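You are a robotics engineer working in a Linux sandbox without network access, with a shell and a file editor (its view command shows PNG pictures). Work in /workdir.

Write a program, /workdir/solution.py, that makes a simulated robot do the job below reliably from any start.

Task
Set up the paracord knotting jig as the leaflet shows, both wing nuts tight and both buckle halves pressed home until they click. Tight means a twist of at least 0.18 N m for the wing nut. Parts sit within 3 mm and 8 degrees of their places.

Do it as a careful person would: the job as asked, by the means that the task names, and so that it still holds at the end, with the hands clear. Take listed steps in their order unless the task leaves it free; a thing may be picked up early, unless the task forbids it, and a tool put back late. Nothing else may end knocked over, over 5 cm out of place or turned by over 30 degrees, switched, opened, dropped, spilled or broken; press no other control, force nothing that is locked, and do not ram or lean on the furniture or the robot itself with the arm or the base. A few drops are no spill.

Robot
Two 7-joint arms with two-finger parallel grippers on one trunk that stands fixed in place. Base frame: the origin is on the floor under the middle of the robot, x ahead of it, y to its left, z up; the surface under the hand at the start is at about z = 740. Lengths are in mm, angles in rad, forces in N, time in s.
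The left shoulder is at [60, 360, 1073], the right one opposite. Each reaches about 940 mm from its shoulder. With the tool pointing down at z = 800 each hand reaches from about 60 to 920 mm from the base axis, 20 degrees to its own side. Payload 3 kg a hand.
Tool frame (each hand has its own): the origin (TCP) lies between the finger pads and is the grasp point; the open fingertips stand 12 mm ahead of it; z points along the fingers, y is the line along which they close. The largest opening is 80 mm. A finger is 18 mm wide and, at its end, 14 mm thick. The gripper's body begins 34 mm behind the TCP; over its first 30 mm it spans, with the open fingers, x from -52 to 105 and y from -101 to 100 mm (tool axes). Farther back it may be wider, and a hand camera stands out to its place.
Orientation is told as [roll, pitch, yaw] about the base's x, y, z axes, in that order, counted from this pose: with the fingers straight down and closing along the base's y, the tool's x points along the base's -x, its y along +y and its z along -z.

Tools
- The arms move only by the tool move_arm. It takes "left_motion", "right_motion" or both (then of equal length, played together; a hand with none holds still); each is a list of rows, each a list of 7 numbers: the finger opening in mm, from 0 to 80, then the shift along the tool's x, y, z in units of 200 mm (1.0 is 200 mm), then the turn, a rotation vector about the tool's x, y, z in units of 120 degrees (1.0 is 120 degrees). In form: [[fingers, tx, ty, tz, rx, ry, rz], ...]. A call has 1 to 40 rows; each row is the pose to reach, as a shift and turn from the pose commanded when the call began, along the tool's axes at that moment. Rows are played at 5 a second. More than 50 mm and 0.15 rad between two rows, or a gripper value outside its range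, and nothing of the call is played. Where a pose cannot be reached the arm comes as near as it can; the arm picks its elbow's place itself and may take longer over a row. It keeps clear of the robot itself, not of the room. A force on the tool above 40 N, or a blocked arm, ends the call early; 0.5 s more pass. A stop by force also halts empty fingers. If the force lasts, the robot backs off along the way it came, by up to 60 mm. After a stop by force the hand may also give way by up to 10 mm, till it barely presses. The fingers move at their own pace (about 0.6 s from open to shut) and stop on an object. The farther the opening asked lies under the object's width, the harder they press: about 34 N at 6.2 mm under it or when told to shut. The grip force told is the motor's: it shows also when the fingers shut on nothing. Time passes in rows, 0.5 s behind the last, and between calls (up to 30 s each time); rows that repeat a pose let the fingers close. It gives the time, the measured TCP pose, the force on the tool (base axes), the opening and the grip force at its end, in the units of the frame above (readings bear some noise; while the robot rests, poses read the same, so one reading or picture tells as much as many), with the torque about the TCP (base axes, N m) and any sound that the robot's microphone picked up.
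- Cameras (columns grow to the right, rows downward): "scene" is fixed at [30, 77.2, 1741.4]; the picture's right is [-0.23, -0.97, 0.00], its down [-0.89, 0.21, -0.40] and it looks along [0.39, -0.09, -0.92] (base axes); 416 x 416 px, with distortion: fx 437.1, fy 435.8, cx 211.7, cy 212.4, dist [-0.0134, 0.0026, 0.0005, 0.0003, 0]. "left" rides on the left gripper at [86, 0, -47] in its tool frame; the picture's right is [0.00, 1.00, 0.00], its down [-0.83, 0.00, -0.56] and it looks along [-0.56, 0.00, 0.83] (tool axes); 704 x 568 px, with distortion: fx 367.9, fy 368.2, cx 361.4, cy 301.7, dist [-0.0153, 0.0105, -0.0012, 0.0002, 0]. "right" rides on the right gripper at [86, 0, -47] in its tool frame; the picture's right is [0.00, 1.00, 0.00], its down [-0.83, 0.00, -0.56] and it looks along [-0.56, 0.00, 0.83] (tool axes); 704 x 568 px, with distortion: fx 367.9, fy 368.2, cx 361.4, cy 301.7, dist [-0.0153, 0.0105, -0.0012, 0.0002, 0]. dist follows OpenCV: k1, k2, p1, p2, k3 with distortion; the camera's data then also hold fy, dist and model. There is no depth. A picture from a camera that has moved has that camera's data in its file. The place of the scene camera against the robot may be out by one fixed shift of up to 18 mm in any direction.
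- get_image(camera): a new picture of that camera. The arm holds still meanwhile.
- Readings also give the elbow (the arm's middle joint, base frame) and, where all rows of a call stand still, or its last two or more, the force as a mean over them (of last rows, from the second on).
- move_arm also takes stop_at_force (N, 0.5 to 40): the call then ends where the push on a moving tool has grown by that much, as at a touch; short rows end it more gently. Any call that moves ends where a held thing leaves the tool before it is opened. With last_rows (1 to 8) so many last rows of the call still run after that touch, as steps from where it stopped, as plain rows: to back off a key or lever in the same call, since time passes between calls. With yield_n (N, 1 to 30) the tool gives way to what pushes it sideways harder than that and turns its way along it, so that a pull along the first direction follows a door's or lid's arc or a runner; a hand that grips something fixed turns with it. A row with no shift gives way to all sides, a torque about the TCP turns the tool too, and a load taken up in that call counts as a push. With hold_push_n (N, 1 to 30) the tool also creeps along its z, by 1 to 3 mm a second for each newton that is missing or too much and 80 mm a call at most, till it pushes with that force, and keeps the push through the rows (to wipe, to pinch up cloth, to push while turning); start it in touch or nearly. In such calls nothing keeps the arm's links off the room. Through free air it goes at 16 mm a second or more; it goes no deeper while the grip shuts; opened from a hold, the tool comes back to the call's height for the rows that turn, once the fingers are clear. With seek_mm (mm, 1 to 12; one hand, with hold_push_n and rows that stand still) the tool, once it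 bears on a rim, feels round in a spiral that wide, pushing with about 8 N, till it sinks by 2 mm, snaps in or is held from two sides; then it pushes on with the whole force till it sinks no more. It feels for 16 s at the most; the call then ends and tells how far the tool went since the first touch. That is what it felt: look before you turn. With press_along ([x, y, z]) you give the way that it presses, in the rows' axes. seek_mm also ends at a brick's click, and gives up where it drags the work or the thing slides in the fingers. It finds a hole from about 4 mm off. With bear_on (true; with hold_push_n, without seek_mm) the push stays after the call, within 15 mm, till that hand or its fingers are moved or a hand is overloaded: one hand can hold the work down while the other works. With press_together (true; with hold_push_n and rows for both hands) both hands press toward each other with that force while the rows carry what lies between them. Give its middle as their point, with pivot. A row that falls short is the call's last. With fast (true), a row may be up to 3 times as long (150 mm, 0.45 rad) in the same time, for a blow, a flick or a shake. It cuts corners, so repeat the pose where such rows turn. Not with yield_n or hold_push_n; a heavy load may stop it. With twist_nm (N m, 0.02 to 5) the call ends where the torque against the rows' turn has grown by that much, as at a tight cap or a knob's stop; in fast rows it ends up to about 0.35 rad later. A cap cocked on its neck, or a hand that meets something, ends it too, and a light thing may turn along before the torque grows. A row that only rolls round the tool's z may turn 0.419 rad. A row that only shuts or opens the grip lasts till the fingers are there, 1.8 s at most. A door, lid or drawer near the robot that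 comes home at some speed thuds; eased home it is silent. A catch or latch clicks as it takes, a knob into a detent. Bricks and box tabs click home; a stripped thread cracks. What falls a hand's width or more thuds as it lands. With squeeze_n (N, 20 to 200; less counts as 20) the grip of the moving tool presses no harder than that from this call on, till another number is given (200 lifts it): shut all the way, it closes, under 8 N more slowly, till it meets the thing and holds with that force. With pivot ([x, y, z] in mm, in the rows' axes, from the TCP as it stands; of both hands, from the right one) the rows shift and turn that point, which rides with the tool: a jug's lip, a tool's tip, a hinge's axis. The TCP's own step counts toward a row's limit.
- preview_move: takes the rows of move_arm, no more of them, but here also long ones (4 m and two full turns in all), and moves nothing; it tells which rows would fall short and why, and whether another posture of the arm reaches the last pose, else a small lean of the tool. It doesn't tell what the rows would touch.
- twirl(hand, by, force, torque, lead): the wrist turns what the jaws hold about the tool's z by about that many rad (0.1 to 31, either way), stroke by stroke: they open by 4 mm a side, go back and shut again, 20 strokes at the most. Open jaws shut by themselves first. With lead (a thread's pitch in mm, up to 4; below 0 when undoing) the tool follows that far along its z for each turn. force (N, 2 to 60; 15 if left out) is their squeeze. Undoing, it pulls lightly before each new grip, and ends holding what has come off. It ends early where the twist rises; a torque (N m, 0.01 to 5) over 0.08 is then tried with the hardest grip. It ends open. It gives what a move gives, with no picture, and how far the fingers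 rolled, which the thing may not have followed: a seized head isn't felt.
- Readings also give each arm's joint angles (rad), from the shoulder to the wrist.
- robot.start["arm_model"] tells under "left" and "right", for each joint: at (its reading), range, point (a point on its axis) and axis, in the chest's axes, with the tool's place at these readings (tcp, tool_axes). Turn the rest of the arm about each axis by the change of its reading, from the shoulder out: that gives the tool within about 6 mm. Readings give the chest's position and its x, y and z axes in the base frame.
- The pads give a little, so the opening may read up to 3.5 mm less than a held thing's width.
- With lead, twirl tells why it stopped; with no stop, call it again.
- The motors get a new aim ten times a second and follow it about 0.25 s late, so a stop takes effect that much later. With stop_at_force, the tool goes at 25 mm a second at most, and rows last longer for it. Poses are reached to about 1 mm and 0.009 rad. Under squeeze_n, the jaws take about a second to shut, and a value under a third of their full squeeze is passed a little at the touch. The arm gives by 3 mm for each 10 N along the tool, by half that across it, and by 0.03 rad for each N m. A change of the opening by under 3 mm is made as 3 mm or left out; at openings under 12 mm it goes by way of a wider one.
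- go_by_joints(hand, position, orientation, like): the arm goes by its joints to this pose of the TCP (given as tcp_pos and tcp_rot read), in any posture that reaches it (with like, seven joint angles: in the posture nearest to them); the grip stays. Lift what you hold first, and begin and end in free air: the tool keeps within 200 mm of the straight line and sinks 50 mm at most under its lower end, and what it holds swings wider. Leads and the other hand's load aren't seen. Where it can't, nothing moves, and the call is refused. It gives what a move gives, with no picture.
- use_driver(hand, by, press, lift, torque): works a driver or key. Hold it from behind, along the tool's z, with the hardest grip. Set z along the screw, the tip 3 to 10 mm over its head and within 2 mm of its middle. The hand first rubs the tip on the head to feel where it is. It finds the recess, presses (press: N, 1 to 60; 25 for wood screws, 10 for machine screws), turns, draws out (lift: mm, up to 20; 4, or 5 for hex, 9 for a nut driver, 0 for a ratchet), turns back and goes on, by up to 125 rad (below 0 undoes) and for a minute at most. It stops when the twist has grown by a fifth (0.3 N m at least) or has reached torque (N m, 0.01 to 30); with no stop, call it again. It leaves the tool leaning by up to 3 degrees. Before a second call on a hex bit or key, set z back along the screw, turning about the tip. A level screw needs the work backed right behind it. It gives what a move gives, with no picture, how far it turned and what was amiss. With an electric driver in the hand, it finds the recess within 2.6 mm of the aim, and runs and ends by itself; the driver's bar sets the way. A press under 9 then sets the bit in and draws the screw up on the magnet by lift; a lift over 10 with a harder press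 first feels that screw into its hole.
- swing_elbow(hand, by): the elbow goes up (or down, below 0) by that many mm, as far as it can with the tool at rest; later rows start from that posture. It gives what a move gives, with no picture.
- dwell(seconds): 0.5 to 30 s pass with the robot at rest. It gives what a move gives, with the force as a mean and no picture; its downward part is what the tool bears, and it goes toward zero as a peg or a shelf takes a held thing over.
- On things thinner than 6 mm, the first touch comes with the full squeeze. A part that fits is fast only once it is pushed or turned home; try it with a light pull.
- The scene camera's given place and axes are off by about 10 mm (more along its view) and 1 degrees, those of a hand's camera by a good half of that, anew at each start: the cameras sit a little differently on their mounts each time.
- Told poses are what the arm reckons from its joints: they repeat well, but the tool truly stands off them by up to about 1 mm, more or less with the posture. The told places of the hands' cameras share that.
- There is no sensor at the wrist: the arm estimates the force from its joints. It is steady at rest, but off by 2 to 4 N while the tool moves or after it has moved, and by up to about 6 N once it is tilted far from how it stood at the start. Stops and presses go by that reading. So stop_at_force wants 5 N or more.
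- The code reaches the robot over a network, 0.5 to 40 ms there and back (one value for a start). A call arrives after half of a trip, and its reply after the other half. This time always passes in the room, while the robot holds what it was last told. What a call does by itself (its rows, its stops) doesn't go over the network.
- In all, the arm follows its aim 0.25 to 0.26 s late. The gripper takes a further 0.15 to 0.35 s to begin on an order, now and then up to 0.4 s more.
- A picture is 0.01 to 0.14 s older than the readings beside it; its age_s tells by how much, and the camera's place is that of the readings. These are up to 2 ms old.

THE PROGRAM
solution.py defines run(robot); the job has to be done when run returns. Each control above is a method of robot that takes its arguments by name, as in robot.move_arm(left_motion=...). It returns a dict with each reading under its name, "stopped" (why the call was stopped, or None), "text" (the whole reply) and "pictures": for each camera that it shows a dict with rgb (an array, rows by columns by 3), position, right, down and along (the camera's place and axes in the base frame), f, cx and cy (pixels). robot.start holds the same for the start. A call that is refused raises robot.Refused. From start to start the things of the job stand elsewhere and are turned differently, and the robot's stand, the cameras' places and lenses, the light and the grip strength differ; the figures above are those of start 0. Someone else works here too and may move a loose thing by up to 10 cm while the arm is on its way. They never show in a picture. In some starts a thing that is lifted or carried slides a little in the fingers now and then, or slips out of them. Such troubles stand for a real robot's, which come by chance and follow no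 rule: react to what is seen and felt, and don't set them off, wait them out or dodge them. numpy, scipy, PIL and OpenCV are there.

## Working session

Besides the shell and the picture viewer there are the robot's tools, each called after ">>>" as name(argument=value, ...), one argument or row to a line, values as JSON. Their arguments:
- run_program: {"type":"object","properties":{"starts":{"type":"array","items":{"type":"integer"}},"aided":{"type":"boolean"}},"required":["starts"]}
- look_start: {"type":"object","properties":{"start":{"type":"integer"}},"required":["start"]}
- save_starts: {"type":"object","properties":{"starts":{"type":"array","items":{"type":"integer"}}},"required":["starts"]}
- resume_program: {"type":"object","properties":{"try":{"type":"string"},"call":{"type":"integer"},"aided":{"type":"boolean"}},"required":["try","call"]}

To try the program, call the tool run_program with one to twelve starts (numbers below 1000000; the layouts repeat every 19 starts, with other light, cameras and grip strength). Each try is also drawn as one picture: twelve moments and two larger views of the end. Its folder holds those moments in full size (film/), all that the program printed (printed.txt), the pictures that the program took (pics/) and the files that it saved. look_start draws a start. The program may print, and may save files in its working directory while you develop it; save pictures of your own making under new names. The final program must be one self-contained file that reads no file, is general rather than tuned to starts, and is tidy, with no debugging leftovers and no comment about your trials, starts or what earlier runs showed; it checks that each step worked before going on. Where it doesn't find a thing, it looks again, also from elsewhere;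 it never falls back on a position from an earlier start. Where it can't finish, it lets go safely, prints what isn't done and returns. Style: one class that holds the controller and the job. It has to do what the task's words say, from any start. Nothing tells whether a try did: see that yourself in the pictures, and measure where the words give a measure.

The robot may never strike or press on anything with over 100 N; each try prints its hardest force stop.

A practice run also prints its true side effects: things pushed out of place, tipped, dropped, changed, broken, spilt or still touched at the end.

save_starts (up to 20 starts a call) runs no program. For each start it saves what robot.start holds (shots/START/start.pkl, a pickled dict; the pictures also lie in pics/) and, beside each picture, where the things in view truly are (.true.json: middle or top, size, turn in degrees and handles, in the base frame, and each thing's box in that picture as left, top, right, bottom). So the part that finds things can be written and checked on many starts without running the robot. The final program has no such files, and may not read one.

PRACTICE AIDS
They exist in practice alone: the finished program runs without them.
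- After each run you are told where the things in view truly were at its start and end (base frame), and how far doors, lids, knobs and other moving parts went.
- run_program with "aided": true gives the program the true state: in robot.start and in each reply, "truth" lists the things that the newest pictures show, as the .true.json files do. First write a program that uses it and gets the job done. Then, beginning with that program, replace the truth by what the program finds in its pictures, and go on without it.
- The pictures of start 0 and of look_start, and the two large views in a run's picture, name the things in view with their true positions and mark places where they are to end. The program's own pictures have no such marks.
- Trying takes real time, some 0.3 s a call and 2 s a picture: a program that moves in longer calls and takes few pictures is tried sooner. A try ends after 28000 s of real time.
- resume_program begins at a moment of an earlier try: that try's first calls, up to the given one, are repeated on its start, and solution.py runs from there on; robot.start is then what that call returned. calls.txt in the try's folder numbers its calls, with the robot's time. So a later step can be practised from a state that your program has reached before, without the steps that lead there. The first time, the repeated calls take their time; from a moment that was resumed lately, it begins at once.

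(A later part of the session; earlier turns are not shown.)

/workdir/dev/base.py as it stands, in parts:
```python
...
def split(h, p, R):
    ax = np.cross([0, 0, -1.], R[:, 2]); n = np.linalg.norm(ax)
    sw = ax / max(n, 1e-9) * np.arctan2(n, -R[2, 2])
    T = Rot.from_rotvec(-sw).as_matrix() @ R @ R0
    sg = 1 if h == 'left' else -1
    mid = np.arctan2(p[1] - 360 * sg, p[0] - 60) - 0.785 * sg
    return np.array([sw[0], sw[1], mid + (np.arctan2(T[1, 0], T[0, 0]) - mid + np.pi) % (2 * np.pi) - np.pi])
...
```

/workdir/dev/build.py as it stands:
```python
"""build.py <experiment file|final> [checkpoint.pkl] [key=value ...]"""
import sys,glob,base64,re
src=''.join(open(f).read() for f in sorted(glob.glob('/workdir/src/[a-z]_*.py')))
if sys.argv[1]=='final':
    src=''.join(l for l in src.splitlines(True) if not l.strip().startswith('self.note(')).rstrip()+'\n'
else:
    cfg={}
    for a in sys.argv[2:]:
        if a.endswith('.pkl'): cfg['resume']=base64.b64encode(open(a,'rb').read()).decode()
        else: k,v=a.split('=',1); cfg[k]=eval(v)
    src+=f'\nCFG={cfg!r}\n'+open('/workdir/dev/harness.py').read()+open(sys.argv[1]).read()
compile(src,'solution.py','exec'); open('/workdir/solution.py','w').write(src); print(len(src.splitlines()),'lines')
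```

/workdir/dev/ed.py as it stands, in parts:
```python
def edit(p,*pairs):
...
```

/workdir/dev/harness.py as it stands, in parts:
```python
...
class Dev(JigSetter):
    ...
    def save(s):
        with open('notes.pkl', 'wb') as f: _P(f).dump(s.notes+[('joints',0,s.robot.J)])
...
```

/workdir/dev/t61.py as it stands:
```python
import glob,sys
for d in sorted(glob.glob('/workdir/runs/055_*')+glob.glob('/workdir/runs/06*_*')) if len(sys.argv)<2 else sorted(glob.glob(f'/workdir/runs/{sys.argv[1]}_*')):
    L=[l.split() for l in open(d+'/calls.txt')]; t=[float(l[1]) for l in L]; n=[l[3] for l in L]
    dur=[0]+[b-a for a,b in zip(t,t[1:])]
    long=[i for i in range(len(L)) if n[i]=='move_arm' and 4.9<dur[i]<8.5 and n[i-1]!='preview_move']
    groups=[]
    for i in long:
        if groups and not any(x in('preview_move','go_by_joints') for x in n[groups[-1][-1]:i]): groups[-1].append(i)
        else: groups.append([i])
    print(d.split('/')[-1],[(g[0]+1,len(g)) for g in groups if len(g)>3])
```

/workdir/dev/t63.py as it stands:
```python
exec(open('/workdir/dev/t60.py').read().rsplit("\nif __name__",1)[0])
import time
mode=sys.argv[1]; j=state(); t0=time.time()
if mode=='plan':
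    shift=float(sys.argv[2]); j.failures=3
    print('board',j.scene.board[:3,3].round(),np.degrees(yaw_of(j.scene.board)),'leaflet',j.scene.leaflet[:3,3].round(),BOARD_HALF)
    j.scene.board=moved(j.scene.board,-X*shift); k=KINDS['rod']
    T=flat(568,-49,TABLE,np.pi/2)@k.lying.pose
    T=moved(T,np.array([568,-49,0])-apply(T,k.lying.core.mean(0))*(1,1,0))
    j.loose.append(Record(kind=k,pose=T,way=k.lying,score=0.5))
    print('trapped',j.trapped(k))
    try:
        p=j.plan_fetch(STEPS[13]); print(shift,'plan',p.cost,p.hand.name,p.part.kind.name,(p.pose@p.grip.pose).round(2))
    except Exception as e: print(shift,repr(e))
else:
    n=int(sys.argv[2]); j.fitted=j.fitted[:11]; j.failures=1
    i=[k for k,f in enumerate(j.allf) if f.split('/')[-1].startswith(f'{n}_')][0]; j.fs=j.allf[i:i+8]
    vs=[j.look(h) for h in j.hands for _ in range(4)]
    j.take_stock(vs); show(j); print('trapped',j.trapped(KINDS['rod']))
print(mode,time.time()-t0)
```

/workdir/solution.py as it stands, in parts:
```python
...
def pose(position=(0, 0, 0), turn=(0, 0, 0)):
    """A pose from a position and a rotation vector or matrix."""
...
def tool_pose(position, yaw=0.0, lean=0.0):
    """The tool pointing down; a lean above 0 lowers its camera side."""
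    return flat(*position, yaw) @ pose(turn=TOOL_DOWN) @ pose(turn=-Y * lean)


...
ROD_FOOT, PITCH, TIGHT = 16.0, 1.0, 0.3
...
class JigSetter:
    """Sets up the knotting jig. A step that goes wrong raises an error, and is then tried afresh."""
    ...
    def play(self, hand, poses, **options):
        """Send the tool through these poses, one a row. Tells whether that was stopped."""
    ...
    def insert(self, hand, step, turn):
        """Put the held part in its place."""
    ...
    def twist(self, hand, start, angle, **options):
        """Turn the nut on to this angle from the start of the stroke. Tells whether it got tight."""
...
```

View /workdir/dev/v/a.png

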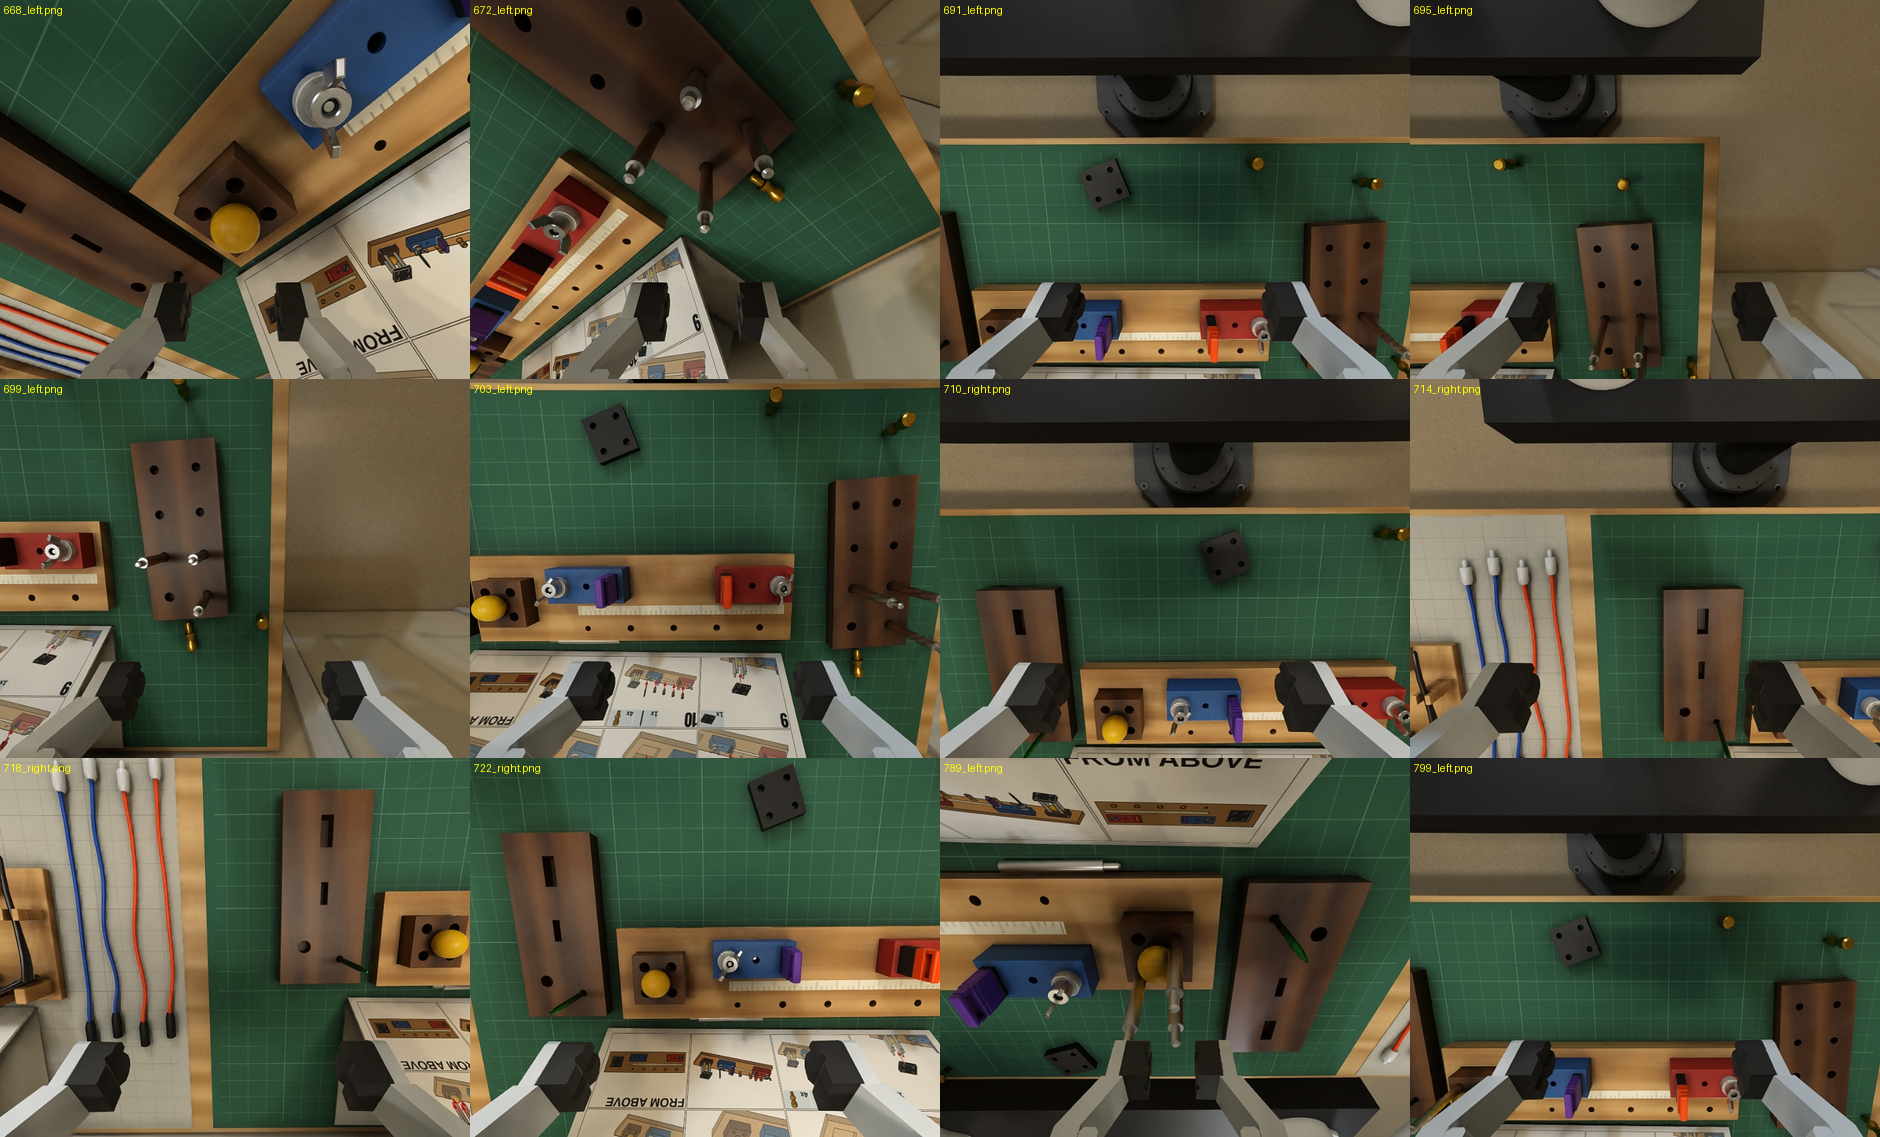

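```bash
cd /workdir; export OMP_NUM_THREADS=1 OPENBLAS_NUM_THREADS=1; pkill -f t63.py; pkill -f t57.py
python - <<'E'
import sys; sys.path.insert(0,'dev'); from ed import edit
edit('j_job',('''        """Turn the nut on to this angle from the start of the stroke. Tells whether it got tight."""
''','''        """Turn the nut on to this angle from the start of the stroke. Tells whether it got tight.

        The torque reading wavers, so a stop counts only if it stops several slow turns in a row as well."""
'''),('''            firm = self.play(hand, [hand.aim @ pose(turn=Z * 0.03 * i) for i in range(1, 16)], twist_nm=TIGHT)
''','''            slow_turn = np.array([pose(turn=Z * 0.03 * i) for i in range(1, 16)])
            firm = all(self.play(hand, hand.aim @ slow_turn, twist_nm=TIGHT) for _ in range(4))
'''))
E
python dev/build.py final; diff /tmp/final_v2.py solution.py; python -c "
import solution as s, numpy as np
R=s.Record
class Rb:
    def move_arm(self,**k): print(np.round(k['left_motion'][-1],3),len(k['left_motion'])); return {'text':'','stopped':'x','left_tcp_pos':[500,0,810],'left_tcp_rot':[0,0,.3]}
j=s.JigSetter.__new__(s.JigSetter); j.robot=Rb(); j.clicked=False
h=R(name='left',side=1,opening=6.5,aim=s.tool_pose((500,0,810),0.3))
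print(j.twist(h,h.aim,np.pi))"; cp solution.py /tmp/final_v3.py
```

```text
2067 lines
1810c1810,1812
<         """Turn the nut on to this angle from the start of the stroke. Tells whether it got tight."""
---
>         """Turn the nut on to this angle from the start of the stroke. Tells whether it got tight.
> 
>         The torque reading wavers, so a stop counts only if it stops several slow turns in a row as well."""
1813c1815,1816
<             firm = self.play(hand, [hand.aim @ pose(turn=Z * 0.03 * i) for i in range(1, 16)], twist_nm=TIGHT)
---
>             slow_turn = np.array([pose(turn=Z * 0.03 * i) for i in range(1, 16)])
>             firm = all(self.play(hand, hand.aim @ slow_turn, twist_nm=TIGHT) for _ in range(4))
[6.5e+00 0.0e+00 0.0e+00 2.0e-03 0.0e+00 0.0e+00 1.5e+00] 23
[6.5   0.    0.    0.    0.    0.    0.215] 15
[6.5   0.    0.    0.    0.    0.    0.215] 15
[6.5   0.    0.    0.    0.    0.    0.215] 15
[6.5   0.    0.    0.    0.    0.    0.215] 15
True
```

>>> run_program(
  starts=[40009,50005,50006,50007,50008,50009,50010,50011,50012,50013,50014,50015],
)

```text
start 40009: the program ran to its end; ended at 1567 s after 896 calls; force stops 0; side effects: none; picture: runs/064_start40009/film.png
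truly, at the start (base frame, mm): jig board middle [547.0, -5.0, 772.0], turned 88.0 degrees; red end block middle [373.0, 202.0, 763.0], turned -96.0 degrees; nylon collar middle [433.0, 199.0, 744.0], turned 7.0 degrees; blue end block middle [346.0, -100.0, 764.0], turned -91.0 degrees; nylon collar middle [632.0, -241.0, 744.0], turned -73.0 degrees; rod block middle [421.0, 75.0, 758.0], turned -102.0 degrees; knotting rod middle [560.0, 349.0, 792.0], turned -90.0 degrees; cord peg middle [553.0, 232.0, 760.0], turned -176.0 degrees; knotting rod middle [560.0, 301.0, 792.0], turned -90.0 degrees; cord peg middle [741.0, 274.0, 760.0], turned 128.0 degrees; knotting rod middle [510.0, 349.0, 792.0], turned -90.0 degrees; cord peg middle [412.0, 406.0, 760.0], turned -150.0 degrees; knotting rod middle [510.0, 301.0, 792.0], turned -90.0 degrees; cord peg middle [693.0, 290.0, 760.0], turned -5.0 degrees; core ball middle [451.0, -86.0, 754.0], turned 159.0 degrees; rod spacer middle [380.0, -11.0, 745.0], turned -78.0 degrees
truly, at the end (base frame, mm): jig board middle [549.0, -4.0, 772.0], turned 88.0 degrees; red end block middle [566.0, -152.0, 783.0], turned 88.0 degrees; nylon collar middle [574.0, 69.0, 790.0], turned 79.0 degrees; blue end block middle [573.0, 40.0, 784.0], turned -91.0 degrees; nylon collar middle [566.0, -179.0, 790.0], turned -45.0 degrees; rod block middle [555.0, 147.0, 764.0], turned -92.0 degrees; knotting rod middle [569.0, 132.0, 809.0], turned 178.0 degrees; cord peg middle [508.0, -107.0, 766.0], turned -88.0 degrees; knotting rod middle [570.0, 161.0, 809.0], turned -47.0 degrees; cord peg middle [506.0, -162.0, 766.0], turned -174.0 degrees; knotting rod middle [540.0, 133.0, 809.0], turned -47.0 degrees; cord peg middle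 [512.0, 3.0, 766.0], turned -61.0 degrees; knotting rod middle [541.0, 162.0, 809.0], turned -47.0 degrees; cord peg middle [510.0, -53.0, 766.0], turned -53.0 degrees; core ball middle [555.0, 147.0, 795.0], turned 113.0 degrees; rod spacer middle [556.0, 146.0, 849.0], turned -3.0 degrees
Trouble: the right hand did not get there: stopped in row 2 (right hand): the held thing left the tool; the commanded pose is now the measured one
Trouble: the left hand missed the wing nut
The jig is set up.

start 50005: the program ran to its end; ended at 1606 s after 943 calls; force stops 0; side effects: none; picture: runs/064_start50005/film.png
truly, at the start (base frame, mm): jig board middle [710.0, 25.0, 772.0], turned -90.0 degrees; red end block middle [511.0, 131.0, 763.0], turned 119.0 degrees; nylon collar middle [595.0, -63.0, 744.0], turned -174.0 degrees; blue end block middle [519.0, -91.0, 764.0], turned 104.0 degrees; nylon collar middle [485.0, -223.0, 744.0], turned -72.0 degrees; rod block middle [597.0, 186.0, 758.0], turned -83.0 degrees; knotting rod middle [705.0, 322.0, 792.0], turned -91.0 degrees; cord peg middle [522.0, 30.0, 760.0], turned -81.0 degrees; knotting rod middle [703.0, 274.0, 792.0], turned -91.0 degrees; cord peg middle [824.0, 280.0, 760.0], turned -93.0 degrees; knotting rod middle [655.0, 324.0, 792.0], turned -91.0 degrees; cord peg middle [665.0, 385.0, 760.0], turned 55.0 degrees; knotting rod middle [653.0, 276.0, 792.0], turned -91.0 degrees; cord peg middle [510.0, 383.0, 760.0], turned -59.0 degrees; core ball middle [615.0, -249.0, 774.0], turned 96.0 degrees; rod spacer middle [578.0, 22.0, 745.0], turned -103.0 degrees
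truly, at the end (base frame, mm): jig board middle [710.0, 24.0, 772.0], turned -89.0 degrees; red end block middle [686.0, 171.0, 783.0], turned -90.0 degrees; nylon collar middle [686.0, 199.0, 790.0], turned 126.0 degrees; blue end block middle [689.0, -21.0, 784.0], turned 90.0 degrees; nylon collar middle [688.0, -49.0, 790.0], turned -86.0 degrees; rod block middle [711.0, -126.0, 764.0], turned -89.0 degrees; knotting rod middle [726.0, -141.0, 809.0], turned -61.0 degrees; cord peg middle [748.0, 20.0, 766.0], turned -80.0 degrees; knotting rod middle [697.0, -112.0, 809.0], turned -106.0 degrees; cord peg middle [746.0, 185.0, 766.0], turned -78.0 degrees; knotting rod middle [726.0, -112.0, 809.0], turned -77.0 degrees; cord peg middle [748.0, 75.0, 766.0], turned 146.0 degrees; knotting rod middle [697.0, -141.0, 809.0], turned -136.0 degrees; cord peg middle [747.0, 129.0, 766.0], turned -29.0 degrees; core ball middle [711.0, -126.0, 795.0], turned 171.0 degrees; rod spacer middle [712.0, -126.0, 849.0], turned -89.0 degrees
Trouble: the left hand missed the wing nut
Trouble: the right hand missed the rod block
The jig is set up.

start 50006: the program ran to its end; ended at 1547 s after 859 calls; force stops 0; side effects: none; picture: runs/064_start50006/film.png
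truly, at the start (base frame, mm): jig board middle [510.0, 25.0, 772.0], turned -90.0 degrees; red end block middle [383.0, 174.0, 763.0], turned 15.0 degrees; nylon collar middle [306.0, 291.0, 744.0], turned 49.0 degrees; blue end block middle [311.0, -212.0, 764.0], turned 74.0 degrees; nylon collar middle [425.0, 88.0, 744.0], turned -20.0 degrees; rod block middle [364.0, 58.0, 758.0], turned -92.0 degrees; knotting rod middle [536.0, 324.0, 792.0], turned -97.0 degrees; cord peg middle [608.0, 344.0, 760.0], turned 58.0 degrees; knotting rod middle [530.0, 277.0, 792.0], turned -97.0 degrees; cord peg middle [333.0, 404.0, 760.0], turned -11.0 degrees; knotting rod middle [486.0, 331.0, 792.0], turned -97.0 degrees; cord peg middle [286.0, 364.0, 760.0], turned -138.0 degrees; knotting rod middle [481.0, 283.0, 792.0], turned -97.0 degrees; cord peg middle [484.0, 399.0, 760.0], turned 14.0 degrees; core ball middle [393.0, -9.0, 754.0], turned -179.0 degrees; rod spacer middle [322.0, -58.0, 745.0], turned -4.0 degrees
truly, at the end (base frame, mm): jig board middle [509.0, 24.0, 772.0], turned -90.0 degrees; red end block middle [486.0, 171.0, 783.0], turned -89.0 degrees; nylon collar middle [488.0, -49.0, 790.0], turned -86.0 degrees; blue end block middle [487.0, -21.0, 784.0], turned 90.0 degrees; nylon collar middle [486.0, 199.0, 790.0], turned 25.0 degrees; rod block middle [511.0, -126.0, 764.0], turned -179.0 degrees; knotting rod middle [497.0, -112.0, 809.0], turned 173.0 degrees; cord peg middle [548.0, 20.0, 766.0], turned 75.0 degrees; knotting rod middle [497.0, -141.0, 809.0], turned -66.0 degrees; cord peg middle [547.0, 130.0, 766.0], turned -11.0 degrees; knotting rod middle [525.0, -112.0, 809.0], turned 129.0 degrees; cord peg middle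 [546.0, 185.0, 766.0], turned -138.0 degrees; knotting rod middle [526.0, -141.0, 809.0], turned -51.0 degrees; cord peg middle [547.0, 74.0, 766.0], turned 89.0 degrees; core ball middle [511.0, -126.0, 795.0], turned -118.0 degrees; rod spacer middle [511.0, -126.0, 849.0], turned 1.0 degrees
The jig is set up.

start 50007: the program ran to its end; ended at 1551 s after 882 calls; force stops 0; side effects: none; picture: runs/064_start50007/film.png
truly, at the start (base frame, mm): jig board middle [510.0, 25.0, 772.0], turned -90.0 degrees; red end block middle [377.0, 197.0, 763.0], turned 15.0 degrees; nylon collar middle [353.0, 137.0, 744.0], turned -21.0 degrees; blue end block middle [314.0, -108.0, 764.0], turned -76.0 degrees; nylon collar middle [293.0, -234.0, 744.0], turned 124.0 degrees; rod block middle [394.0, 65.0, 758.0], turned -174.0 degrees; knotting rod middle [510.0, 349.0, 792.0], turned -90.0 degrees; cord peg middle [368.0, 407.0, 760.0], turned -157.0 degrees; knotting rod middle [510.0, 301.0, 792.0], turned -90.0 degrees; cord peg middle [285.0, 143.0, 760.0], turned 1.0 degrees; knotting rod middle [460.0, 349.0, 792.0], turned -90.0 degrees; cord peg middle [301.0, 392.0, 760.0], turned 27.0 degrees; knotting rod middle [460.0, 301.0, 792.0], turned -90.0 degrees; cord peg middle [571.0, 289.0, 747.0], turned 88.0 degrees; core ball middle [360.0, -203.0, 754.0], turned -20.0 degrees; rod spacer middle [304.0, 60.0, 745.0], turned -165.0 degrees
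truly, at the end (base frame, mm): jig board middle [509.0, 26.0, 772.0], turned -90.0 degrees; red end block middle [488.0, 174.0, 783.0], turned -90.0 degrees; nylon collar middle [488.0, 201.0, 790.0], turned -5.0 degrees; blue end block middle [486.0, -19.0, 784.0], turned 90.0 degrees; nylon collar middle [486.0, -47.0, 790.0], turned 123.0 degrees; rod block middle [507.0, -124.0, 764.0], turned 90.0 degrees; knotting rod middle [492.0, -110.0, 809.0], turned 170.0 degrees; cord peg middle [547.0, 76.0, 766.0], turned -67.0 degrees; knotting rod middle [492.0, -139.0, 809.0], turned -67.0 degrees; cord peg middle [547.0, 21.0, 766.0], turned -30.0 degrees; knotting rod middle [522.0, -110.0, 809.0], turned 134.0 degrees; cord peg middle [547.0, 131.0, 766.0], turned 27.0 degrees; knotting rod middle [521.0, -139.0, 809.0], turned -46.0 degrees; cord peg middle [548.0, 186.0, 766.0], turned -57.0 degrees; core ball middle [507.0, -124.0, 795.0], turned -50.0 degrees; rod spacer middle [507.0, -125.0, 849.0], turned 90.0 degrees
Trouble: the right hand did not get there: stopped in row 2 (right hand): the held thing left the tool; the commanded pose is now the measured one
The jig is set up.

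start 50008: the program ran to its end; ended at 1861 s after 1062 calls; force stops 0; side effects: none; picture: runs/064_start50008/film.png
truly, at the start (base frame, mm): jig board middle [560.0, -25.0, 772.0], turned -90.0 degrees; red end block middle [354.0, 149.0, 763.0], turned 40.0 degrees; nylon collar middle [442.0, 92.0, 744.0], turned 72.0 degrees; blue end block middle [413.0, -186.0, 764.0], turned 4.0 degrees; nylon collar middle [332.0, 57.0, 744.0], turned 97.0 degrees; rod block middle [450.0, 14.0, 758.0], turned -136.0 degrees; knotting rod middle [585.0, 307.0, 792.0], turned -85.0 degrees; cord peg middle [365.0, 291.0, 760.0], turned 89.0 degrees; knotting rod middle [589.0, 259.0, 792.0], turned -85.0 degrees; cord peg middle [565.0, 360.0, 760.0], turned -7.0 degrees; knotting rod middle [535.0, 303.0, 792.0], turned -85.0 degrees; cord peg middle [449.0, 190.0, 760.0], turned -49.0 degrees; knotting rod middle [539.0, 255.0, 792.0], turned -85.0 degrees; cord peg middle [345.0, -116.0, 760.0], turned 5.0 degrees; core ball middle [352.0, -338.0, 754.0], turned -83.0 degrees; rod spacer middle [403.0, -102.0, 745.0], turned 164.0 degrees
truly, at the end (base frame, mm): jig board middle [558.0, -25.0, 772.0], turned -90.0 degrees; red end block middle [538.0, 123.0, 783.0], turned -91.0 degrees; nylon collar middle [536.0, -98.0, 790.0], turned 26.0 degrees; blue end block middle [536.0, -69.0, 784.0], turned 89.0 degrees; nylon collar middle [538.0, 150.0, 790.0], turned 52.0 degrees; rod block middle [557.0, -174.0, 764.0], turned -90.0 degrees; knotting rod middle [572.0, -189.0, 809.0], turned -38.0 degrees; cord peg middle [596.0, 25.0, 766.0], turned 89.0 degrees; knotting rod middle [572.0, -160.0, 809.0], turned -55.0 degrees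; cord peg middle [597.0, 135.0, 766.0], turned -101.0 degrees; knotting rod middle [543.0, -188.0, 809.0], turned -26.0 degrees; cord peg middle [597.0, 80.0, 766.0], turned 10.0 degrees; knotting rod middle [543.0, -160.0, 809.0], turned -41.0 degrees; cord peg middle [596.0, -30.0, 766.0], turned -11.0 degrees; core ball middle [557.0, -174.0, 795.0], turned -98.0 degrees; rod spacer middle [558.0, -174.0, 849.0], turned 180.0 degrees
Trouble: the right hand did not get there: stopped in row 18 (right hand): the held thing left the tool; the commanded pose is now the measured one
Trouble: the right hand missed the wing nut
Trouble: the left hand did not get there: stopped in row 15 (left hand): the held thing left the tool; the commanded pose is now the measured one
Trouble: the left hand did not get there: stopped in row 3 (left hand): the held thing left the tool; the commanded pose is now the measured one
The jig is set up.

start 50009: the program ran to its end; ended at 1732 s after 978 calls; force stops 0; side effects: none; picture: runs/064_start50009/film.png
truly, at the start (base frame, mm): jig board middle [522.0, 135.0, 772.0], turned -91.0 degrees; red end block middle [338.0, 253.0, 763.0], turned -109.0 degrees; nylon collar middle [701.0, 462.0, 744.0], turned 14.0 degrees; blue end block middle [335.0, 53.0, 764.0], turned 113.0 degrees; nylon collar middle [557.0, -99.0, 744.0], turned 39.0 degrees; rod block middle [362.0, 154.0, 758.0], turned -167.0 degrees; knotting rod middle [532.0, 434.0, 792.0], turned -90.0 degrees; cord peg middle [288.0, 395.0, 760.0], turned -73.0 degrees; knotting rod middle [532.0, 386.0, 792.0], turned -90.0 degrees; cord peg middle [429.0, 482.0, 760.0], turned 172.0 degrees; knotting rod middle [482.0, 434.0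, 792.0], turned -90.0 degrees; cord peg middle [482.0, 483.0, 760.0], turned 24.0 degrees; knotting rod middle [482.0, 386.0, 792.0], turned -90.0 degrees; cord peg middle [430.0, 205.0, 760.0], turned -177.0 degrees; core ball middle [410.0, -61.0, 754.0], turned 58.0 degrees; rod spacer middle [414.0, 38.0, 745.0], turned -103.0 degrees
truly, at the end (base frame, mm): jig board middle [519.0, 134.0, 772.0], turned -91.0 degrees; red end block middle [499.0, 281.0, 783.0], turned -91.0 degrees; nylon collar middle [500.0, 309.0, 790.0], turned 72.0 degrees; blue end block middle [496.0, 89.0, 784.0], turned 89.0 degrees; nylon collar middle [495.0, 61.0, 790.0], turned 157.0 degrees; rod block middle [517.0, -17.0, 764.0], turned 89.0 degrees; knotting rod middle [503.0, -2.0, 809.0], turned 179.0 degrees; cord peg middle [559.0, 293.0, 766.0], turned -75.0 degrees; knotting rod middle [502.0, -32.0, 809.0], turned -62.0 degrees; cord peg middle [558.0, 183.0, 766.0], turned -99.0 degrees; knotting rod middle [531.0, -31.0, 809.0], turned -47.0 degrees; cord peg middle [557.0, 128.0, 766.0], turned 113.0 degrees; knotting rod middle [531.0, -3.0, 809.0], turned 164.0 degrees; cord peg middle [558.0, 238.0, 766.0], turned -178.0 degrees; core ball middle [517.0, -17.0, 795.0], turned 117.0 degrees; lacing fid middle [556.0, 73.0, 785.0], turned -157.0 degrees
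Trouble: the left hand did not get there: stopped in row 1 (left hand): the held thing left the tool; the commanded pose is now the measured one
Trouble: the left hand did not get there: stopped in row 4 (left hand): the held thing left the tool; the commanded pose is now the measured one
The jig is set up.

start 50010: the program ran to its end; ended at 1839 s after 1056 calls; force stops 0; side effects: none; picture: runs/064_start50010/film.png
truly, at the start (base frame, mm): jig board middle [560.0, -25.0, 772.0], turned -90.0 degrees; red end block middle [369.0, 104.0, 763.0], turned -79.0 degrees; nylon collar middle [687.0, 267.0, 744.0], turned 94.0 degrees; blue end block middle [426.0, -219.0, 764.0], turned -123.0 degrees; nylon collar middle [455.0, -126.0, 744.0], turned -155.0 degrees; rod block middle [409.0, 5.0, 758.0], turned -95.0 degrees; knotting rod middle [560.0, 299.0, 792.0], turned -90.0 degrees; cord peg middle [351.0, 194.0, 760.0], turned -122.0 degrees; knotting rod middle [560.0, 251.0, 792.0], turned -90.0 degrees; cord peg middle [478.0, 362.0, 760.0], turned 105.0 degrees; knotting rod middle [510.0, 299.0, 792.0], turned -90.0 degrees; cord peg middle [670.0, 350.0, 760.0], turned -91.0 degrees; knotting rod middle [510.0, 251.0, 792.0], turned -90.0 degrees; cord peg middle [437.0, 93.0, 760.0], turned -46.0 degrees; core ball middle [544.0, -465.0, 754.0], turned 12.0 degrees; rod spacer middle [387.0, -82.0, 745.0], turned 91.0 degrees
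truly, at the end (base frame, mm): jig board middle [559.0, -27.0, 772.0], turned -90.0 degrees; red end block middle [537.0, 120.0, 783.0], turned -90.0 degrees; nylon collar middle [536.0, 148.0, 790.0], turned 94.0 degrees; blue end block middle [536.0, -72.0, 784.0], turned 90.0 degrees; nylon collar middle [537.0, -99.0, 790.0], turned -155.0 degrees; rod block middle [559.0, -176.0, 764.0], turned 0.0 degrees; knotting rod middle [574.0, -190.0, 809.0], turned -16.0 degrees; cord peg middle [596.0, 79.0, 766.0], turned -121.0 degrees; knotting rod middle [574.0, -161.0, 809.0], turned -60.0 degrees; cord peg middle [596.0, 134.0, 766.0], turned -165.0 degrees; knotting rod middle [544.0, -190.0, 809.0], turned 135.0 degrees; cord peg middle [597.0, -32.0, 766.0], turned -96.0 degrees; knotting rod middle [545.0, -161.0, 809.0], turned -64.0 degrees; cord peg middle [597.0, 23.0, 766.0], turned -46.0 degrees; core ball middle [559.0, -176.0, 795.0], turned 148.0 degrees; rod spacer middle [559.0, -177.0, 849.0], turned 90.0 degrees
Trouble: the rod does not sit in the left hand
Trouble: the rod does not sit in the left hand
Trouble: the right hand did not get there: stopped in row 17 (right hand): the held thing left the tool; the commanded pose is now the measured one
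The jig is set up.

start 50011: the program ran to its end; ended at 1616 s after 923 calls; force stops 1, the hardest at 40 N; side effects: none; picture: runs/064_start50011/film.png
truly, at the start (base frame, mm): jig board middle [610.0, -75.0, 772.0], turned -90.0 degrees; red end block middle [499.0, 47.0, 763.0], turned -69.0 degrees; nylon collar middle [611.0, 292.0, 744.0], turned 169.0 degrees; blue end block middle [404.0, -254.0, 764.0], turned 51.0 degrees; nylon collar middle [378.0, -127.0, 744.0], turned 177.0 degrees; rod block middle [392.0, -34.0, 758.0], turned -68.0 degrees; knotting rod middle [615.0, 232.0, 792.0], turned -86.0 degrees; cord peg middle [467.0, 297.0, 760.0], turned 14.0 degrees; knotting rod middle [619.0, 184.0, 792.0], turned -86.0 degrees; cord peg middle [376.0, 130.0, 760.0], turned -26.0 degrees; knotting rod middle [565.0, 228.0, 792.0], turned -86.0 degrees; cord peg middle [391.0, 295.0, 760.0], turned 113.0 degrees; knotting rod middle [569.0, 180.0, 792.0], turned -86.0 degrees; cord peg middle [464.0, 128.0, 760.0], turned -133.0 degrees; core ball middle [507.0, -218.0, 754.0], turned 131.0 degrees; rod spacer middle [503.0, -96.0, 745.0], turned 112.0 degrees
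truly, at the end (base frame, mm): jig board middle [611.0, -75.0, 772.0], turned -89.0 degrees; red end block middle [588.0, 72.0, 783.0], turned -89.0 degrees; nylon collar middle [590.0, -148.0, 790.0], turned -85.0 degrees; blue end block middle [589.0, -121.0, 784.0], turned 91.0 degrees; nylon collar middle [587.0, 100.0, 790.0], turned 132.0 degrees; rod block middle [613.0, -225.0, 764.0], turned 1.0 degrees; knotting rod middle [599.0, -211.0, 809.0], turned -99.0 degrees; cord peg middle [648.0, -25.0, 766.0], turned 12.0 degrees; knotting rod middle [627.0, -211.0, 809.0], turned 155.0 degrees; cord peg middle [648.0, -80.0, 766.0], turned -35.0 degrees; knotting rod middle [628.0, -239.0, 809.0], turned 20.0 degrees; cord peg middle [648.0, 31.0, 766.0], turned 114.0 degrees; knotting rod middle [599.0, -239.0, 809.0], turned 167.0 degrees; cord peg middle [647.0, 86.0, 766.0], turned -132.0 degrees; core ball middle [613.0, -225.0, 795.0], turned 117.0 degrees; rod spacer middle [613.0, -225.0, 849.0], turned 90.0 degrees
Trouble: the right hand did not get there: stopped in row 2 (right hand): the held thing left the tool; the commanded pose is now the measured one
The jig is set up.

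start 50012: the program ran to its end; ended at 1757 s after 1023 calls; force stops 0; side effects: none; picture: runs/064_start50012/film.png
truly, at the start (base frame, mm): jig board middle [560.0, -25.0, 772.0], turned -90.0 degrees; red end block middle [355.0, 134.0, 763.0], turned 124.0 degrees; nylon collar middle [432.0, 185.0, 744.0], turned -138.0 degrees; blue end block middle [367.0, -153.0, 764.0], turned -141.0 degrees; nylon collar middle [463.0, -1.0, 744.0], turned -158.0 degrees; rod block middle [374.0, -37.0, 758.0], turned 41.0 degrees; knotting rod middle [560.0, 299.0, 792.0], turned -90.0 degrees; cord peg middle [423.0, 100.0, 760.0], turned -120.0 degrees; knotting rod middle [560.0, 251.0, 792.0], turned -90.0 degrees; cord peg middle [607.0, 366.0, 760.0], turned -134.0 degrees; knotting rod middle [510.0, 299.0, 792.0], turned -90.0 degrees; cord peg middle [432.0, 139.0, 760.0], turned -82.0 degrees; knotting rod middle [510.0, 251.0, 792.0], turned -90.0 degrees; cord peg middle [687.0, 336.0, 760.0], turned -160.0 degrees; core ball middle [635.0, -356.0, 754.0], turned -77.0 degrees; rod spacer middle [462.0, -67.0, 745.0], turned 176.0 degrees
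truly, at the end (base frame, mm): jig board middle [559.0, -26.0, 772.0], turned -90.0 degrees; red end block middle [537.0, 121.0, 783.0], turned -90.0 degrees; nylon collar middle [537.0, 149.0, 790.0], turned -108.0 degrees; blue end block middle [537.0, -71.0, 784.0], turned 90.0 degrees; nylon collar middle [537.0, -99.0, 790.0], turned 153.0 degrees; rod block middle [559.0, -176.0, 764.0], turned 90.0 degrees; knotting rod middle [574.0, -191.0, 809.0], turned -150.0 degrees; cord peg middle [597.0, 79.0, 766.0], turned 15.0 degrees; knotting rod middle [574.0, -162.0, 809.0], turned -60.0 degrees; cord peg middle [597.0, 24.0, 766.0], turned -164.0 degrees; knotting rod middle [545.0, -191.0, 809.0], turned 135.0 degrees; cord peg middle [597.0, 134.0, 766.0], turned -83.0 degrees; knotting rod middle [545.0, -162.0, 809.0], turned -45.0 degrees; cord peg middle [596.0, -31.0, 766.0], turned -116.0 degrees; core ball middle [559.0, -176.0, 795.0], turned -107.0 degrees; rod spacer middle [559.0, -176.0, 849.0], turned 180.0 degrees
Trouble: the right hand missed the collar
Trouble: the right hand did not get there: stopped in row 14 (right hand): the held thing left the tool; the commanded pose is now the measured one
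Trouble: the right hand did not get there: stopped in row 25 (right hand): the held thing left the tool; the commanded pose is now the measured one
Trouble: the right hand did not get there: stopped in row 30 (right hand): the held thing left the tool; the commanded pose is now the measured one
The jig is set up.

start 50013: the program ran to its end; ended at 1546 s after 877 calls; force stops 0; side effects: none; picture: runs/064_start50013/film.png
truly, at the start (base frame, mm): jig board middle [510.0, 25.0, 772.0], turned -90.0 degrees; red end block middle [298.0, 174.0, 763.0], turned -97.0 degrees; nylon collar middle [358.0, -90.0, 744.0], turned 37.0 degrees; blue end block middle [304.0, -151.0, 764.0], turned -13.0 degrees; nylon collar middle [296.0, -28.0, 744.0], turned 40.0 degrees; rod block middle [395.0, 68.0, 758.0], turned 35.0 degrees; knotting rod middle [510.0, 349.0, 792.0], turned -90.0 degrees; cord peg middle [406.0, 172.0, 760.0], turned 137.0 degrees; knotting rod middle [510.0, 301.0, 792.0], turned -90.0 degrees; cord peg middle [693.0, 357.0, 760.0], turned -148.0 degrees; knotting rod middle [460.0, 349.0, 792.0], turned -90.0 degrees; cord peg middle [293.0, 308.0, 760.0], turned 112.0 degrees; knotting rod middle [460.0, 301.0, 792.0], turned -90.0 degrees; cord peg middle [350.0, 202.0, 760.0], turned -28.0 degrees; core ball middle [453.0, -359.0, 754.0], turned 58.0 degrees; rod spacer middle [307.0, 67.0, 745.0], turned 25.0 degrees
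truly, at the end (base frame, mm): jig board middle [507.0, 25.0, 772.0], turned -91.0 degrees; red end block middle [487.0, 172.0, 783.0], turned -91.0 degrees; nylon collar middle [485.0, -47.0, 790.0], turned 21.0 degrees; blue end block middle [485.0, -20.0, 784.0], turned 89.0 degrees; nylon collar middle [488.0, 200.0, 790.0], turned 84.0 degrees; rod block middle [506.0, -124.0, 764.0], turned 89.0 degrees; knotting rod middle [521.0, -139.0, 809.0], turned 179.0 degrees; cord peg middle [546.0, 19.0, 766.0], turned 121.0 degrees; knotting rod middle [521.0, -110.0, 809.0], turned -46.0 degrees; cord peg middle [548.0, 185.0, 766.0], turned -102.0 degrees; knotting rod middle [492.0, -139.0, 809.0], turned 135.0 degrees; cord peg middle [546.0, 130.0, 766.0], turned 111.0 degrees; knotting rod middle [492.0, -109.0, 809.0], turned -31.0 degrees; cord peg middle [546.0, 75.0, 766.0], turned -30.0 degrees; core ball middle [506.0, -124.0, 795.0], turned 58.0 degrees; rod spacer middle [506.0, -123.0, 849.0], turned 0.0 degrees
Trouble: the left hand missed the wing nut
The jig is set up.

start 50014: the program ran to its end; ended at 1622 s after 942 calls; force stops 0; side effects: none; picture: runs/064_start50014/film.png
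truly, at the start (base frame, mm): jig board middle [710.0, 25.0, 772.0], turned -90.0 degrees; red end block middle [521.0, 215.0, 763.0], turned 176.0 degrees; nylon collar middle [844.0, 294.0, 744.0], turned 140.0 degrees; blue end block middle [565.0, -151.0, 764.0], turned -124.0 degrees; nylon collar middle [479.0, 4.0, 744.0], turned 88.0 degrees; rod block middle [542.0, -16.0, 758.0], turned -101.0 degrees; knotting rod middle [710.0, 349.0, 792.0], turned -90.0 degrees; cord peg middle [579.0, 50.0, 760.0], turned -61.0 degrees; knotting rod middle [710.0, 301.0, 792.0], turned -90.0 degrees; cord peg middle [535.0, 421.0, 760.0], turned -18.0 degrees; knotting rod middle [660.0, 349.0, 792.0], turned -90.0 degrees; cord peg middle [487.0, 126.0, 760.0], turned -140.0 degrees; knotting rod middle [660.0, 301.0, 792.0], turned -90.0 degrees; cord peg middle [579.0, 415.0, 760.0], turned -171.0 degrees; core ball middle [498.0, -235.0, 754.0], turned -138.0 degrees; rod spacer middle [591.0, 119.0, 745.0], turned -45.0 degrees
truly, at the end (base frame, mm): jig board middle [708.0, 26.0, 772.0], turned -90.0 degrees; red end block middle [685.0, 173.0, 783.0], turned -90.0 degrees; nylon collar middle [686.0, -47.0, 790.0], turned -161.0 degrees; blue end block middle [686.0, -19.0, 784.0], turned 90.0 degrees; nylon collar middle [685.0, 201.0, 790.0], turned 74.0 degrees; rod block middle [708.0, -123.0, 764.0], turned -90.0 degrees; knotting rod middle [723.0, -138.0, 809.0], turned -75.0 degrees; cord peg middle [746.0, 22.0, 766.0], turned -60.0 degrees; knotting rod middle [694.0, -138.0, 809.0], turned -24.0 degrees; cord peg middle [746.0, 132.0, 766.0], turned -18.0 degrees; knotting rod middle [723.0, -108.0, 809.0], turned -75.0 degrees; cord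 peg middle [746.0, 77.0, 766.0], turned -141.0 degrees; knotting rod middle [694.0, -108.0, 809.0], turned -59.0 degrees; cord peg middle [745.0, 186.0, 766.0], turned -96.0 degrees; core ball middle [708.0, -123.0, 795.0], turned -78.0 degrees; rod spacer middle [709.0, -123.0, 849.0], turned -90.0 degrees
Trouble: the right hand did not get there: stopped in row 11 (right hand): the held thing left the tool; the commanded pose is now the measured one
Trouble: the left hand did not get there: stopped in row 2 (left hand): the held thing left the tool; the commanded pose is now the measured one
The jig is set up.

start 50015: the program ran to its end; ended at 1503 s after 854 calls; force stops 0; side effects: none; picture: runs/064_start50015/film.png
truly, at the start (base frame, mm): jig board middle [510.0, 25.0, 772.0], turned -90.0 degrees; red end block middle [276.0, 108.0, 763.0], turned -89.0 degrees; nylon collar middle [298.0, 248.0, 744.0], turned 65.0 degrees; blue end block middle [282.0, -154.0, 764.0], turned 87.0 degrees; nylon collar middle [422.0, -358.0, 744.0], turned 22.0 degrees; rod block middle [363.0, 161.0, 758.0], turned 10.0 degrees; knotting rod middle [510.0, 349.0, 792.0], turned -90.0 degrees; cord peg middle [379.0, 232.0, 760.0], turned 153.0 degrees; knotting rod middle [510.0, 301.0, 792.0], turned -90.0 degrees; cord peg middle [303.0, 379.0, 760.0], turned 41.0 degrees; knotting rod middle [460.0, 349.0, 792.0], turned -90.0 degrees; cord peg middle [422.0, 226.0, 760.0], turned 36.0 degrees; knotting rod middle [460.0, 301.0, 792.0], turned -90.0 degrees; cord peg middle [645.0, 362.0, 760.0], turned 53.0 degrees; core ball middle [390.0, -130.0, 754.0], turned 86.0 degrees; rod spacer middle [310.0, -10.0, 745.0], turned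 7.0 degrees
truly, at the end (base frame, mm): jig board middle [509.0, 26.0, 772.0], turned -91.0 degrees; red end block middle [489.0, 172.0, 783.0], turned -91.0 degrees; nylon collar middle [486.0, -47.0, 790.0], turned 33.0 degrees; blue end block middle [486.0, -19.0, 784.0], turned 89.0 degrees; nylon collar middle [489.0, 201.0, 790.0], turned -9.0 degrees; rod block middle [507.0, -125.0, 764.0], turned -91.0 degrees; knotting rod middle [493.0, -111.0, 809.0], turned 179.0 degrees; cord peg middle [548.0, 75.0, 766.0], turned 151.0 degrees; knotting rod middle [493.0, -140.0, 809.0], turned -61.0 degrees; cord peg middle [549.0, 185.0, 766.0], turned 39.0 degrees; knotting rod middle [522.0, -111.0, 809.0], turned 134.0 degrees; cord peg middle [549.0, 130.0, 766.0], turned -145.0 degrees; knotting rod middle [522.0, -140.0, 809.0], turned -46.0 degrees; cord peg middle [547.0, 20.0, 766.0], turned 53.0 degrees; core ball middle [507.0, -125.0, 795.0], turned 160.0 degrees; rod spacer middle [508.0, -125.0, 849.0], turned -1.0 degrees
The jig is set up.
```

>>> save_starts(
  starts=[50005,50006,50007,50008,50009,50010,50011,50012,50013,50014,50015],
)

```text
shots/50005: start.pkl, pics/000_scene.true.json, pics/000_right.true.json, pics/000_left.true.json
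shots/50006: start.pkl, pics/000_scene.true.json, pics/000_right.true.json, pics/000_left.true.json
shots/50007: start.pkl, pics/000_scene.true.json, pics/000_right.true.json, pics/000_left.true.json
shots/50008: start.pkl, pics/000_scene.true.json, pics/000_right.true.json, pics/000_left.true.json
shots/50009: start.pkl, pics/000_scene.true.json, pics/000_right.true.json, pics/000_left.true.json
shots/50010: start.pkl, pics/000_scene.true.json, pics/000_right.true.json, pics/000_left.true.json
shots/50011: start.pkl, pics/000_scene.true.json, pics/000_right.true.json, pics/000_left.true.json
shots/50012: start.pkl, pics/000_scene.true.json, pics/000_right.true.json, pics/000_left.true.json
shots/50013: start.pkl, pics/000_scene.true.json, pics/000_right.true.json, pics/000_left.true.json
shots/50014: start.pkl, pics/000_scene.true.json, pics/000_right.true.json, pics/000_left.true.json
shots/50015: start.pkl, pics/000_scene.true.json, pics/000_right.true.json, pics/000_left.true.json
```

```bash
cd /workdir; export OMP_NUM_THREADS=1 OPENBLAS_NUM_THREADS=1; python dev/t61.py 064
python - <<'E'
import glob
from PIL import Image, ImageDraw
runs=sorted(glob.glob('/workdir/runs/064_*')); W,H=470,300
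for part,name in ((runs[:6],'a'),(runs[6:],'b')):
    sheet=Image.new('RGB',(W*4,H*3))
    for i,r in enumerate(part):
        fs=sorted(glob.glob(r+'/pics/*.png'),key=lambda f:int(f.split('/')[-1].split('_')[0]))[-4:]
        for k,f in enumerate((fs[3],fs[1])):
            im=Image.open(f).convert('RGB').crop((0,70,704,520)).resize((W,H),Image.LANCZOS); ImageDraw.Draw(im).text((4,4),r[-5:],fill='yellow')
            sheet.paste(im,((i%2*2+k)*W,i//2*H))
    sheet.save(f'/workdir/dev/v/{name}.png')
E
timeout 560 python dev/t57.py 064_start40009,549,-4,88 064_start50005,710,24,-89 064_start50006,509,24,-90 064_start50007,509,26,-90 064_start50008,558,-25,-90 064_start50009,519,134,-91 064_start50010,559,-27,-90 064_start50011,611,-75,-89 064_start50012,559,-26,-90 064_start50013,507,25,-91 064_start50014,708,26,-90 064_start50015,509,26,-91 | tee /tmp/m064.txt
```

```text
064_start40009 [(194, 23), (437, 23)]
064_start50005 [(194, 24), (408, 24)]
064_start50006 [(222, 22), (362, 24)]
064_start50007 [(194, 25), (361, 24)]
064_start50008 [(201, 25), (465, 20)]
064_start50009 [(341, 22), (480, 24)]
064_start50010 [(218, 24), (335, 24)]
064_start50011 [(216, 24), (353, 24)]
064_start50012 [(353, 24), (495, 23)]
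064_start50013 [(209, 24), (400, 22)]
064_start50014 [(186, 24), (403, 22)]
064_start50015 [(190, 22), (309, 22)]
start40009 wing xy 0.6 z +1.8 tilt 0.0 (0.51) | wing xy 0.2 z +0.8 tilt 0.1 (0.53) | orange xy 0.7 z +0.0 tilt 0.3 (0.56) | purple xy 0.3 z +1.9 tilt 0.2 (0.48) | fid xy 0.1 z -0.1 tilt 0.2 (0.70)
start50005 wing xy 0.5 z -0.2 tilt 0.1 (0.63) | wing xy 0.4 z +0.4 tilt 0.1 (0.64) | orange xy 1.0 z +0.6 tilt 0.5 (0.64) | purple xy 0.8 z +1.2 tilt 0.1 (0.56) | fid xy 0.7 z -0.4 tilt 0.3 (0.78)
start50006 wing xy 0.1 z +0.4 tilt 0.0 (0.61) | wing xy 0.3 z +0.5 tilt 0.1 (0.69) | orange xy 0.8 z -0.2 tilt 0.1 (0.67) | purple xy 0.5 z +1.3 tilt 0.1 (0.60) | fid xy 0.5 z -0.2 tilt 0.1 (0.77)
start50007 wing xy 0.5 z +0.4 tilt 0.0 (0.58) | wing xy 0.4 z +0.5 tilt 0.0 (0.59) | orange xy 0.5 z +0.8 tilt 0.3 (0.61) | purple xy 0.5 z +1.4 tilt 0.2 (0.52) | fid xy 0.4 z -0.4 tilt 0.5 (0.67)
start50008 wing xy 0.3 z +0.1 tilt 0.1 (0.65) | wing xy 0.4 z +0.7 tilt 0.1 (0.64) | orange xy 0.8 z +0.7 tilt 0.2 (0.65) | purple xy 0.7 z +1.4 tilt 0.4 (0.59) | fid xy 0.2 z -0.2 tilt 0.2 (0.77)
start50009 wing xy 0.3 z +1.2 tilt 0.0 (0.53) | wing xy 0.3 z +0.7 tilt 0.1 (0.62) | orange xy 0.2 z +0.3 tilt 0.2 (0.61) | purple xy 0.7 z +1.8 tilt 0.1 (0.56) | fid xy 0.5 z -0.1 tilt 0.1 (0.70)
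start50010 wing xy 0.5 z +1.1 tilt 0.0 (0.46) | wing xy 0.2 z +0.7 tilt 0.1 (0.59) | orange xy 0.8 z +0.4 tilt 0.2 (0.62) | purple xy 0.8 z +1.6 tilt 0.1 (0.56) | fid xy 0.5 z -0.2 tilt 0.2 (0.71)
start50011 wing xy 0.3 z +1.2 tilt 0.1 (0.55) | wing xy 0.2 z +0.5 tilt 0.1 (0.65) | orange xy 0.8 z -0.3 tilt 0.2 (0.64) | purple xy 0.4 z +1.3 tilt 0.1 (0.60) | fid xy 0.6 z -0.2 tilt 0.2 (0.76)
start50012 wing xy 0.2 z +0.4 tilt 0.0 (0.61) | wing xy 0.2 z +0.8 tilt 0.1 (0.58) | orange xy 0.6 z -0.6 tilt 0.1 (0.66) | purple xy 0.7 z +1.7 tilt 0.1 (0.53) | fid xy 0.5 z -0.0 tilt 0.1 (0.67)
start50013 wing xy 0.2 z +0.5 tilt 0.1 (0.59) | wing xy 0.1 z +0.6 tilt 0.0 (0.59) | orange xy 0.4 z -0.2 tilt 0.2 (0.62) | purple xy 0.5 z +0.9 tilt 0.2 (0.54) | fid xy 0.8 z -0.4 tilt 0.2 (0.71)
start50014 wing xy 0.3 z -0.0 tilt 0.1 (0.62) | wing xy 0.3 z +0.8 tilt 0.1 (0.59) | orange xy 0.5 z +1.6 tilt 0.1 (0.63) | purple xy 0.5 z +1.7 tilt 0.1 (0.59) | fid xy 0.6 z -0.0 tilt 0.2 (0.77)
start50015 wing xy 0.3 z +0.5 tilt 0.0 (0.62) | wing xy 0.2 z +0.5 tilt 0.0 (0.65) | orange xy 0.6 z -0.0 tilt 0.4 (0.66) | purple xy 0.1 z +1.4 tilt 0.1 (0.59) | fid xy 0.5 z -0.2 tilt 0.1 (0.71)
```

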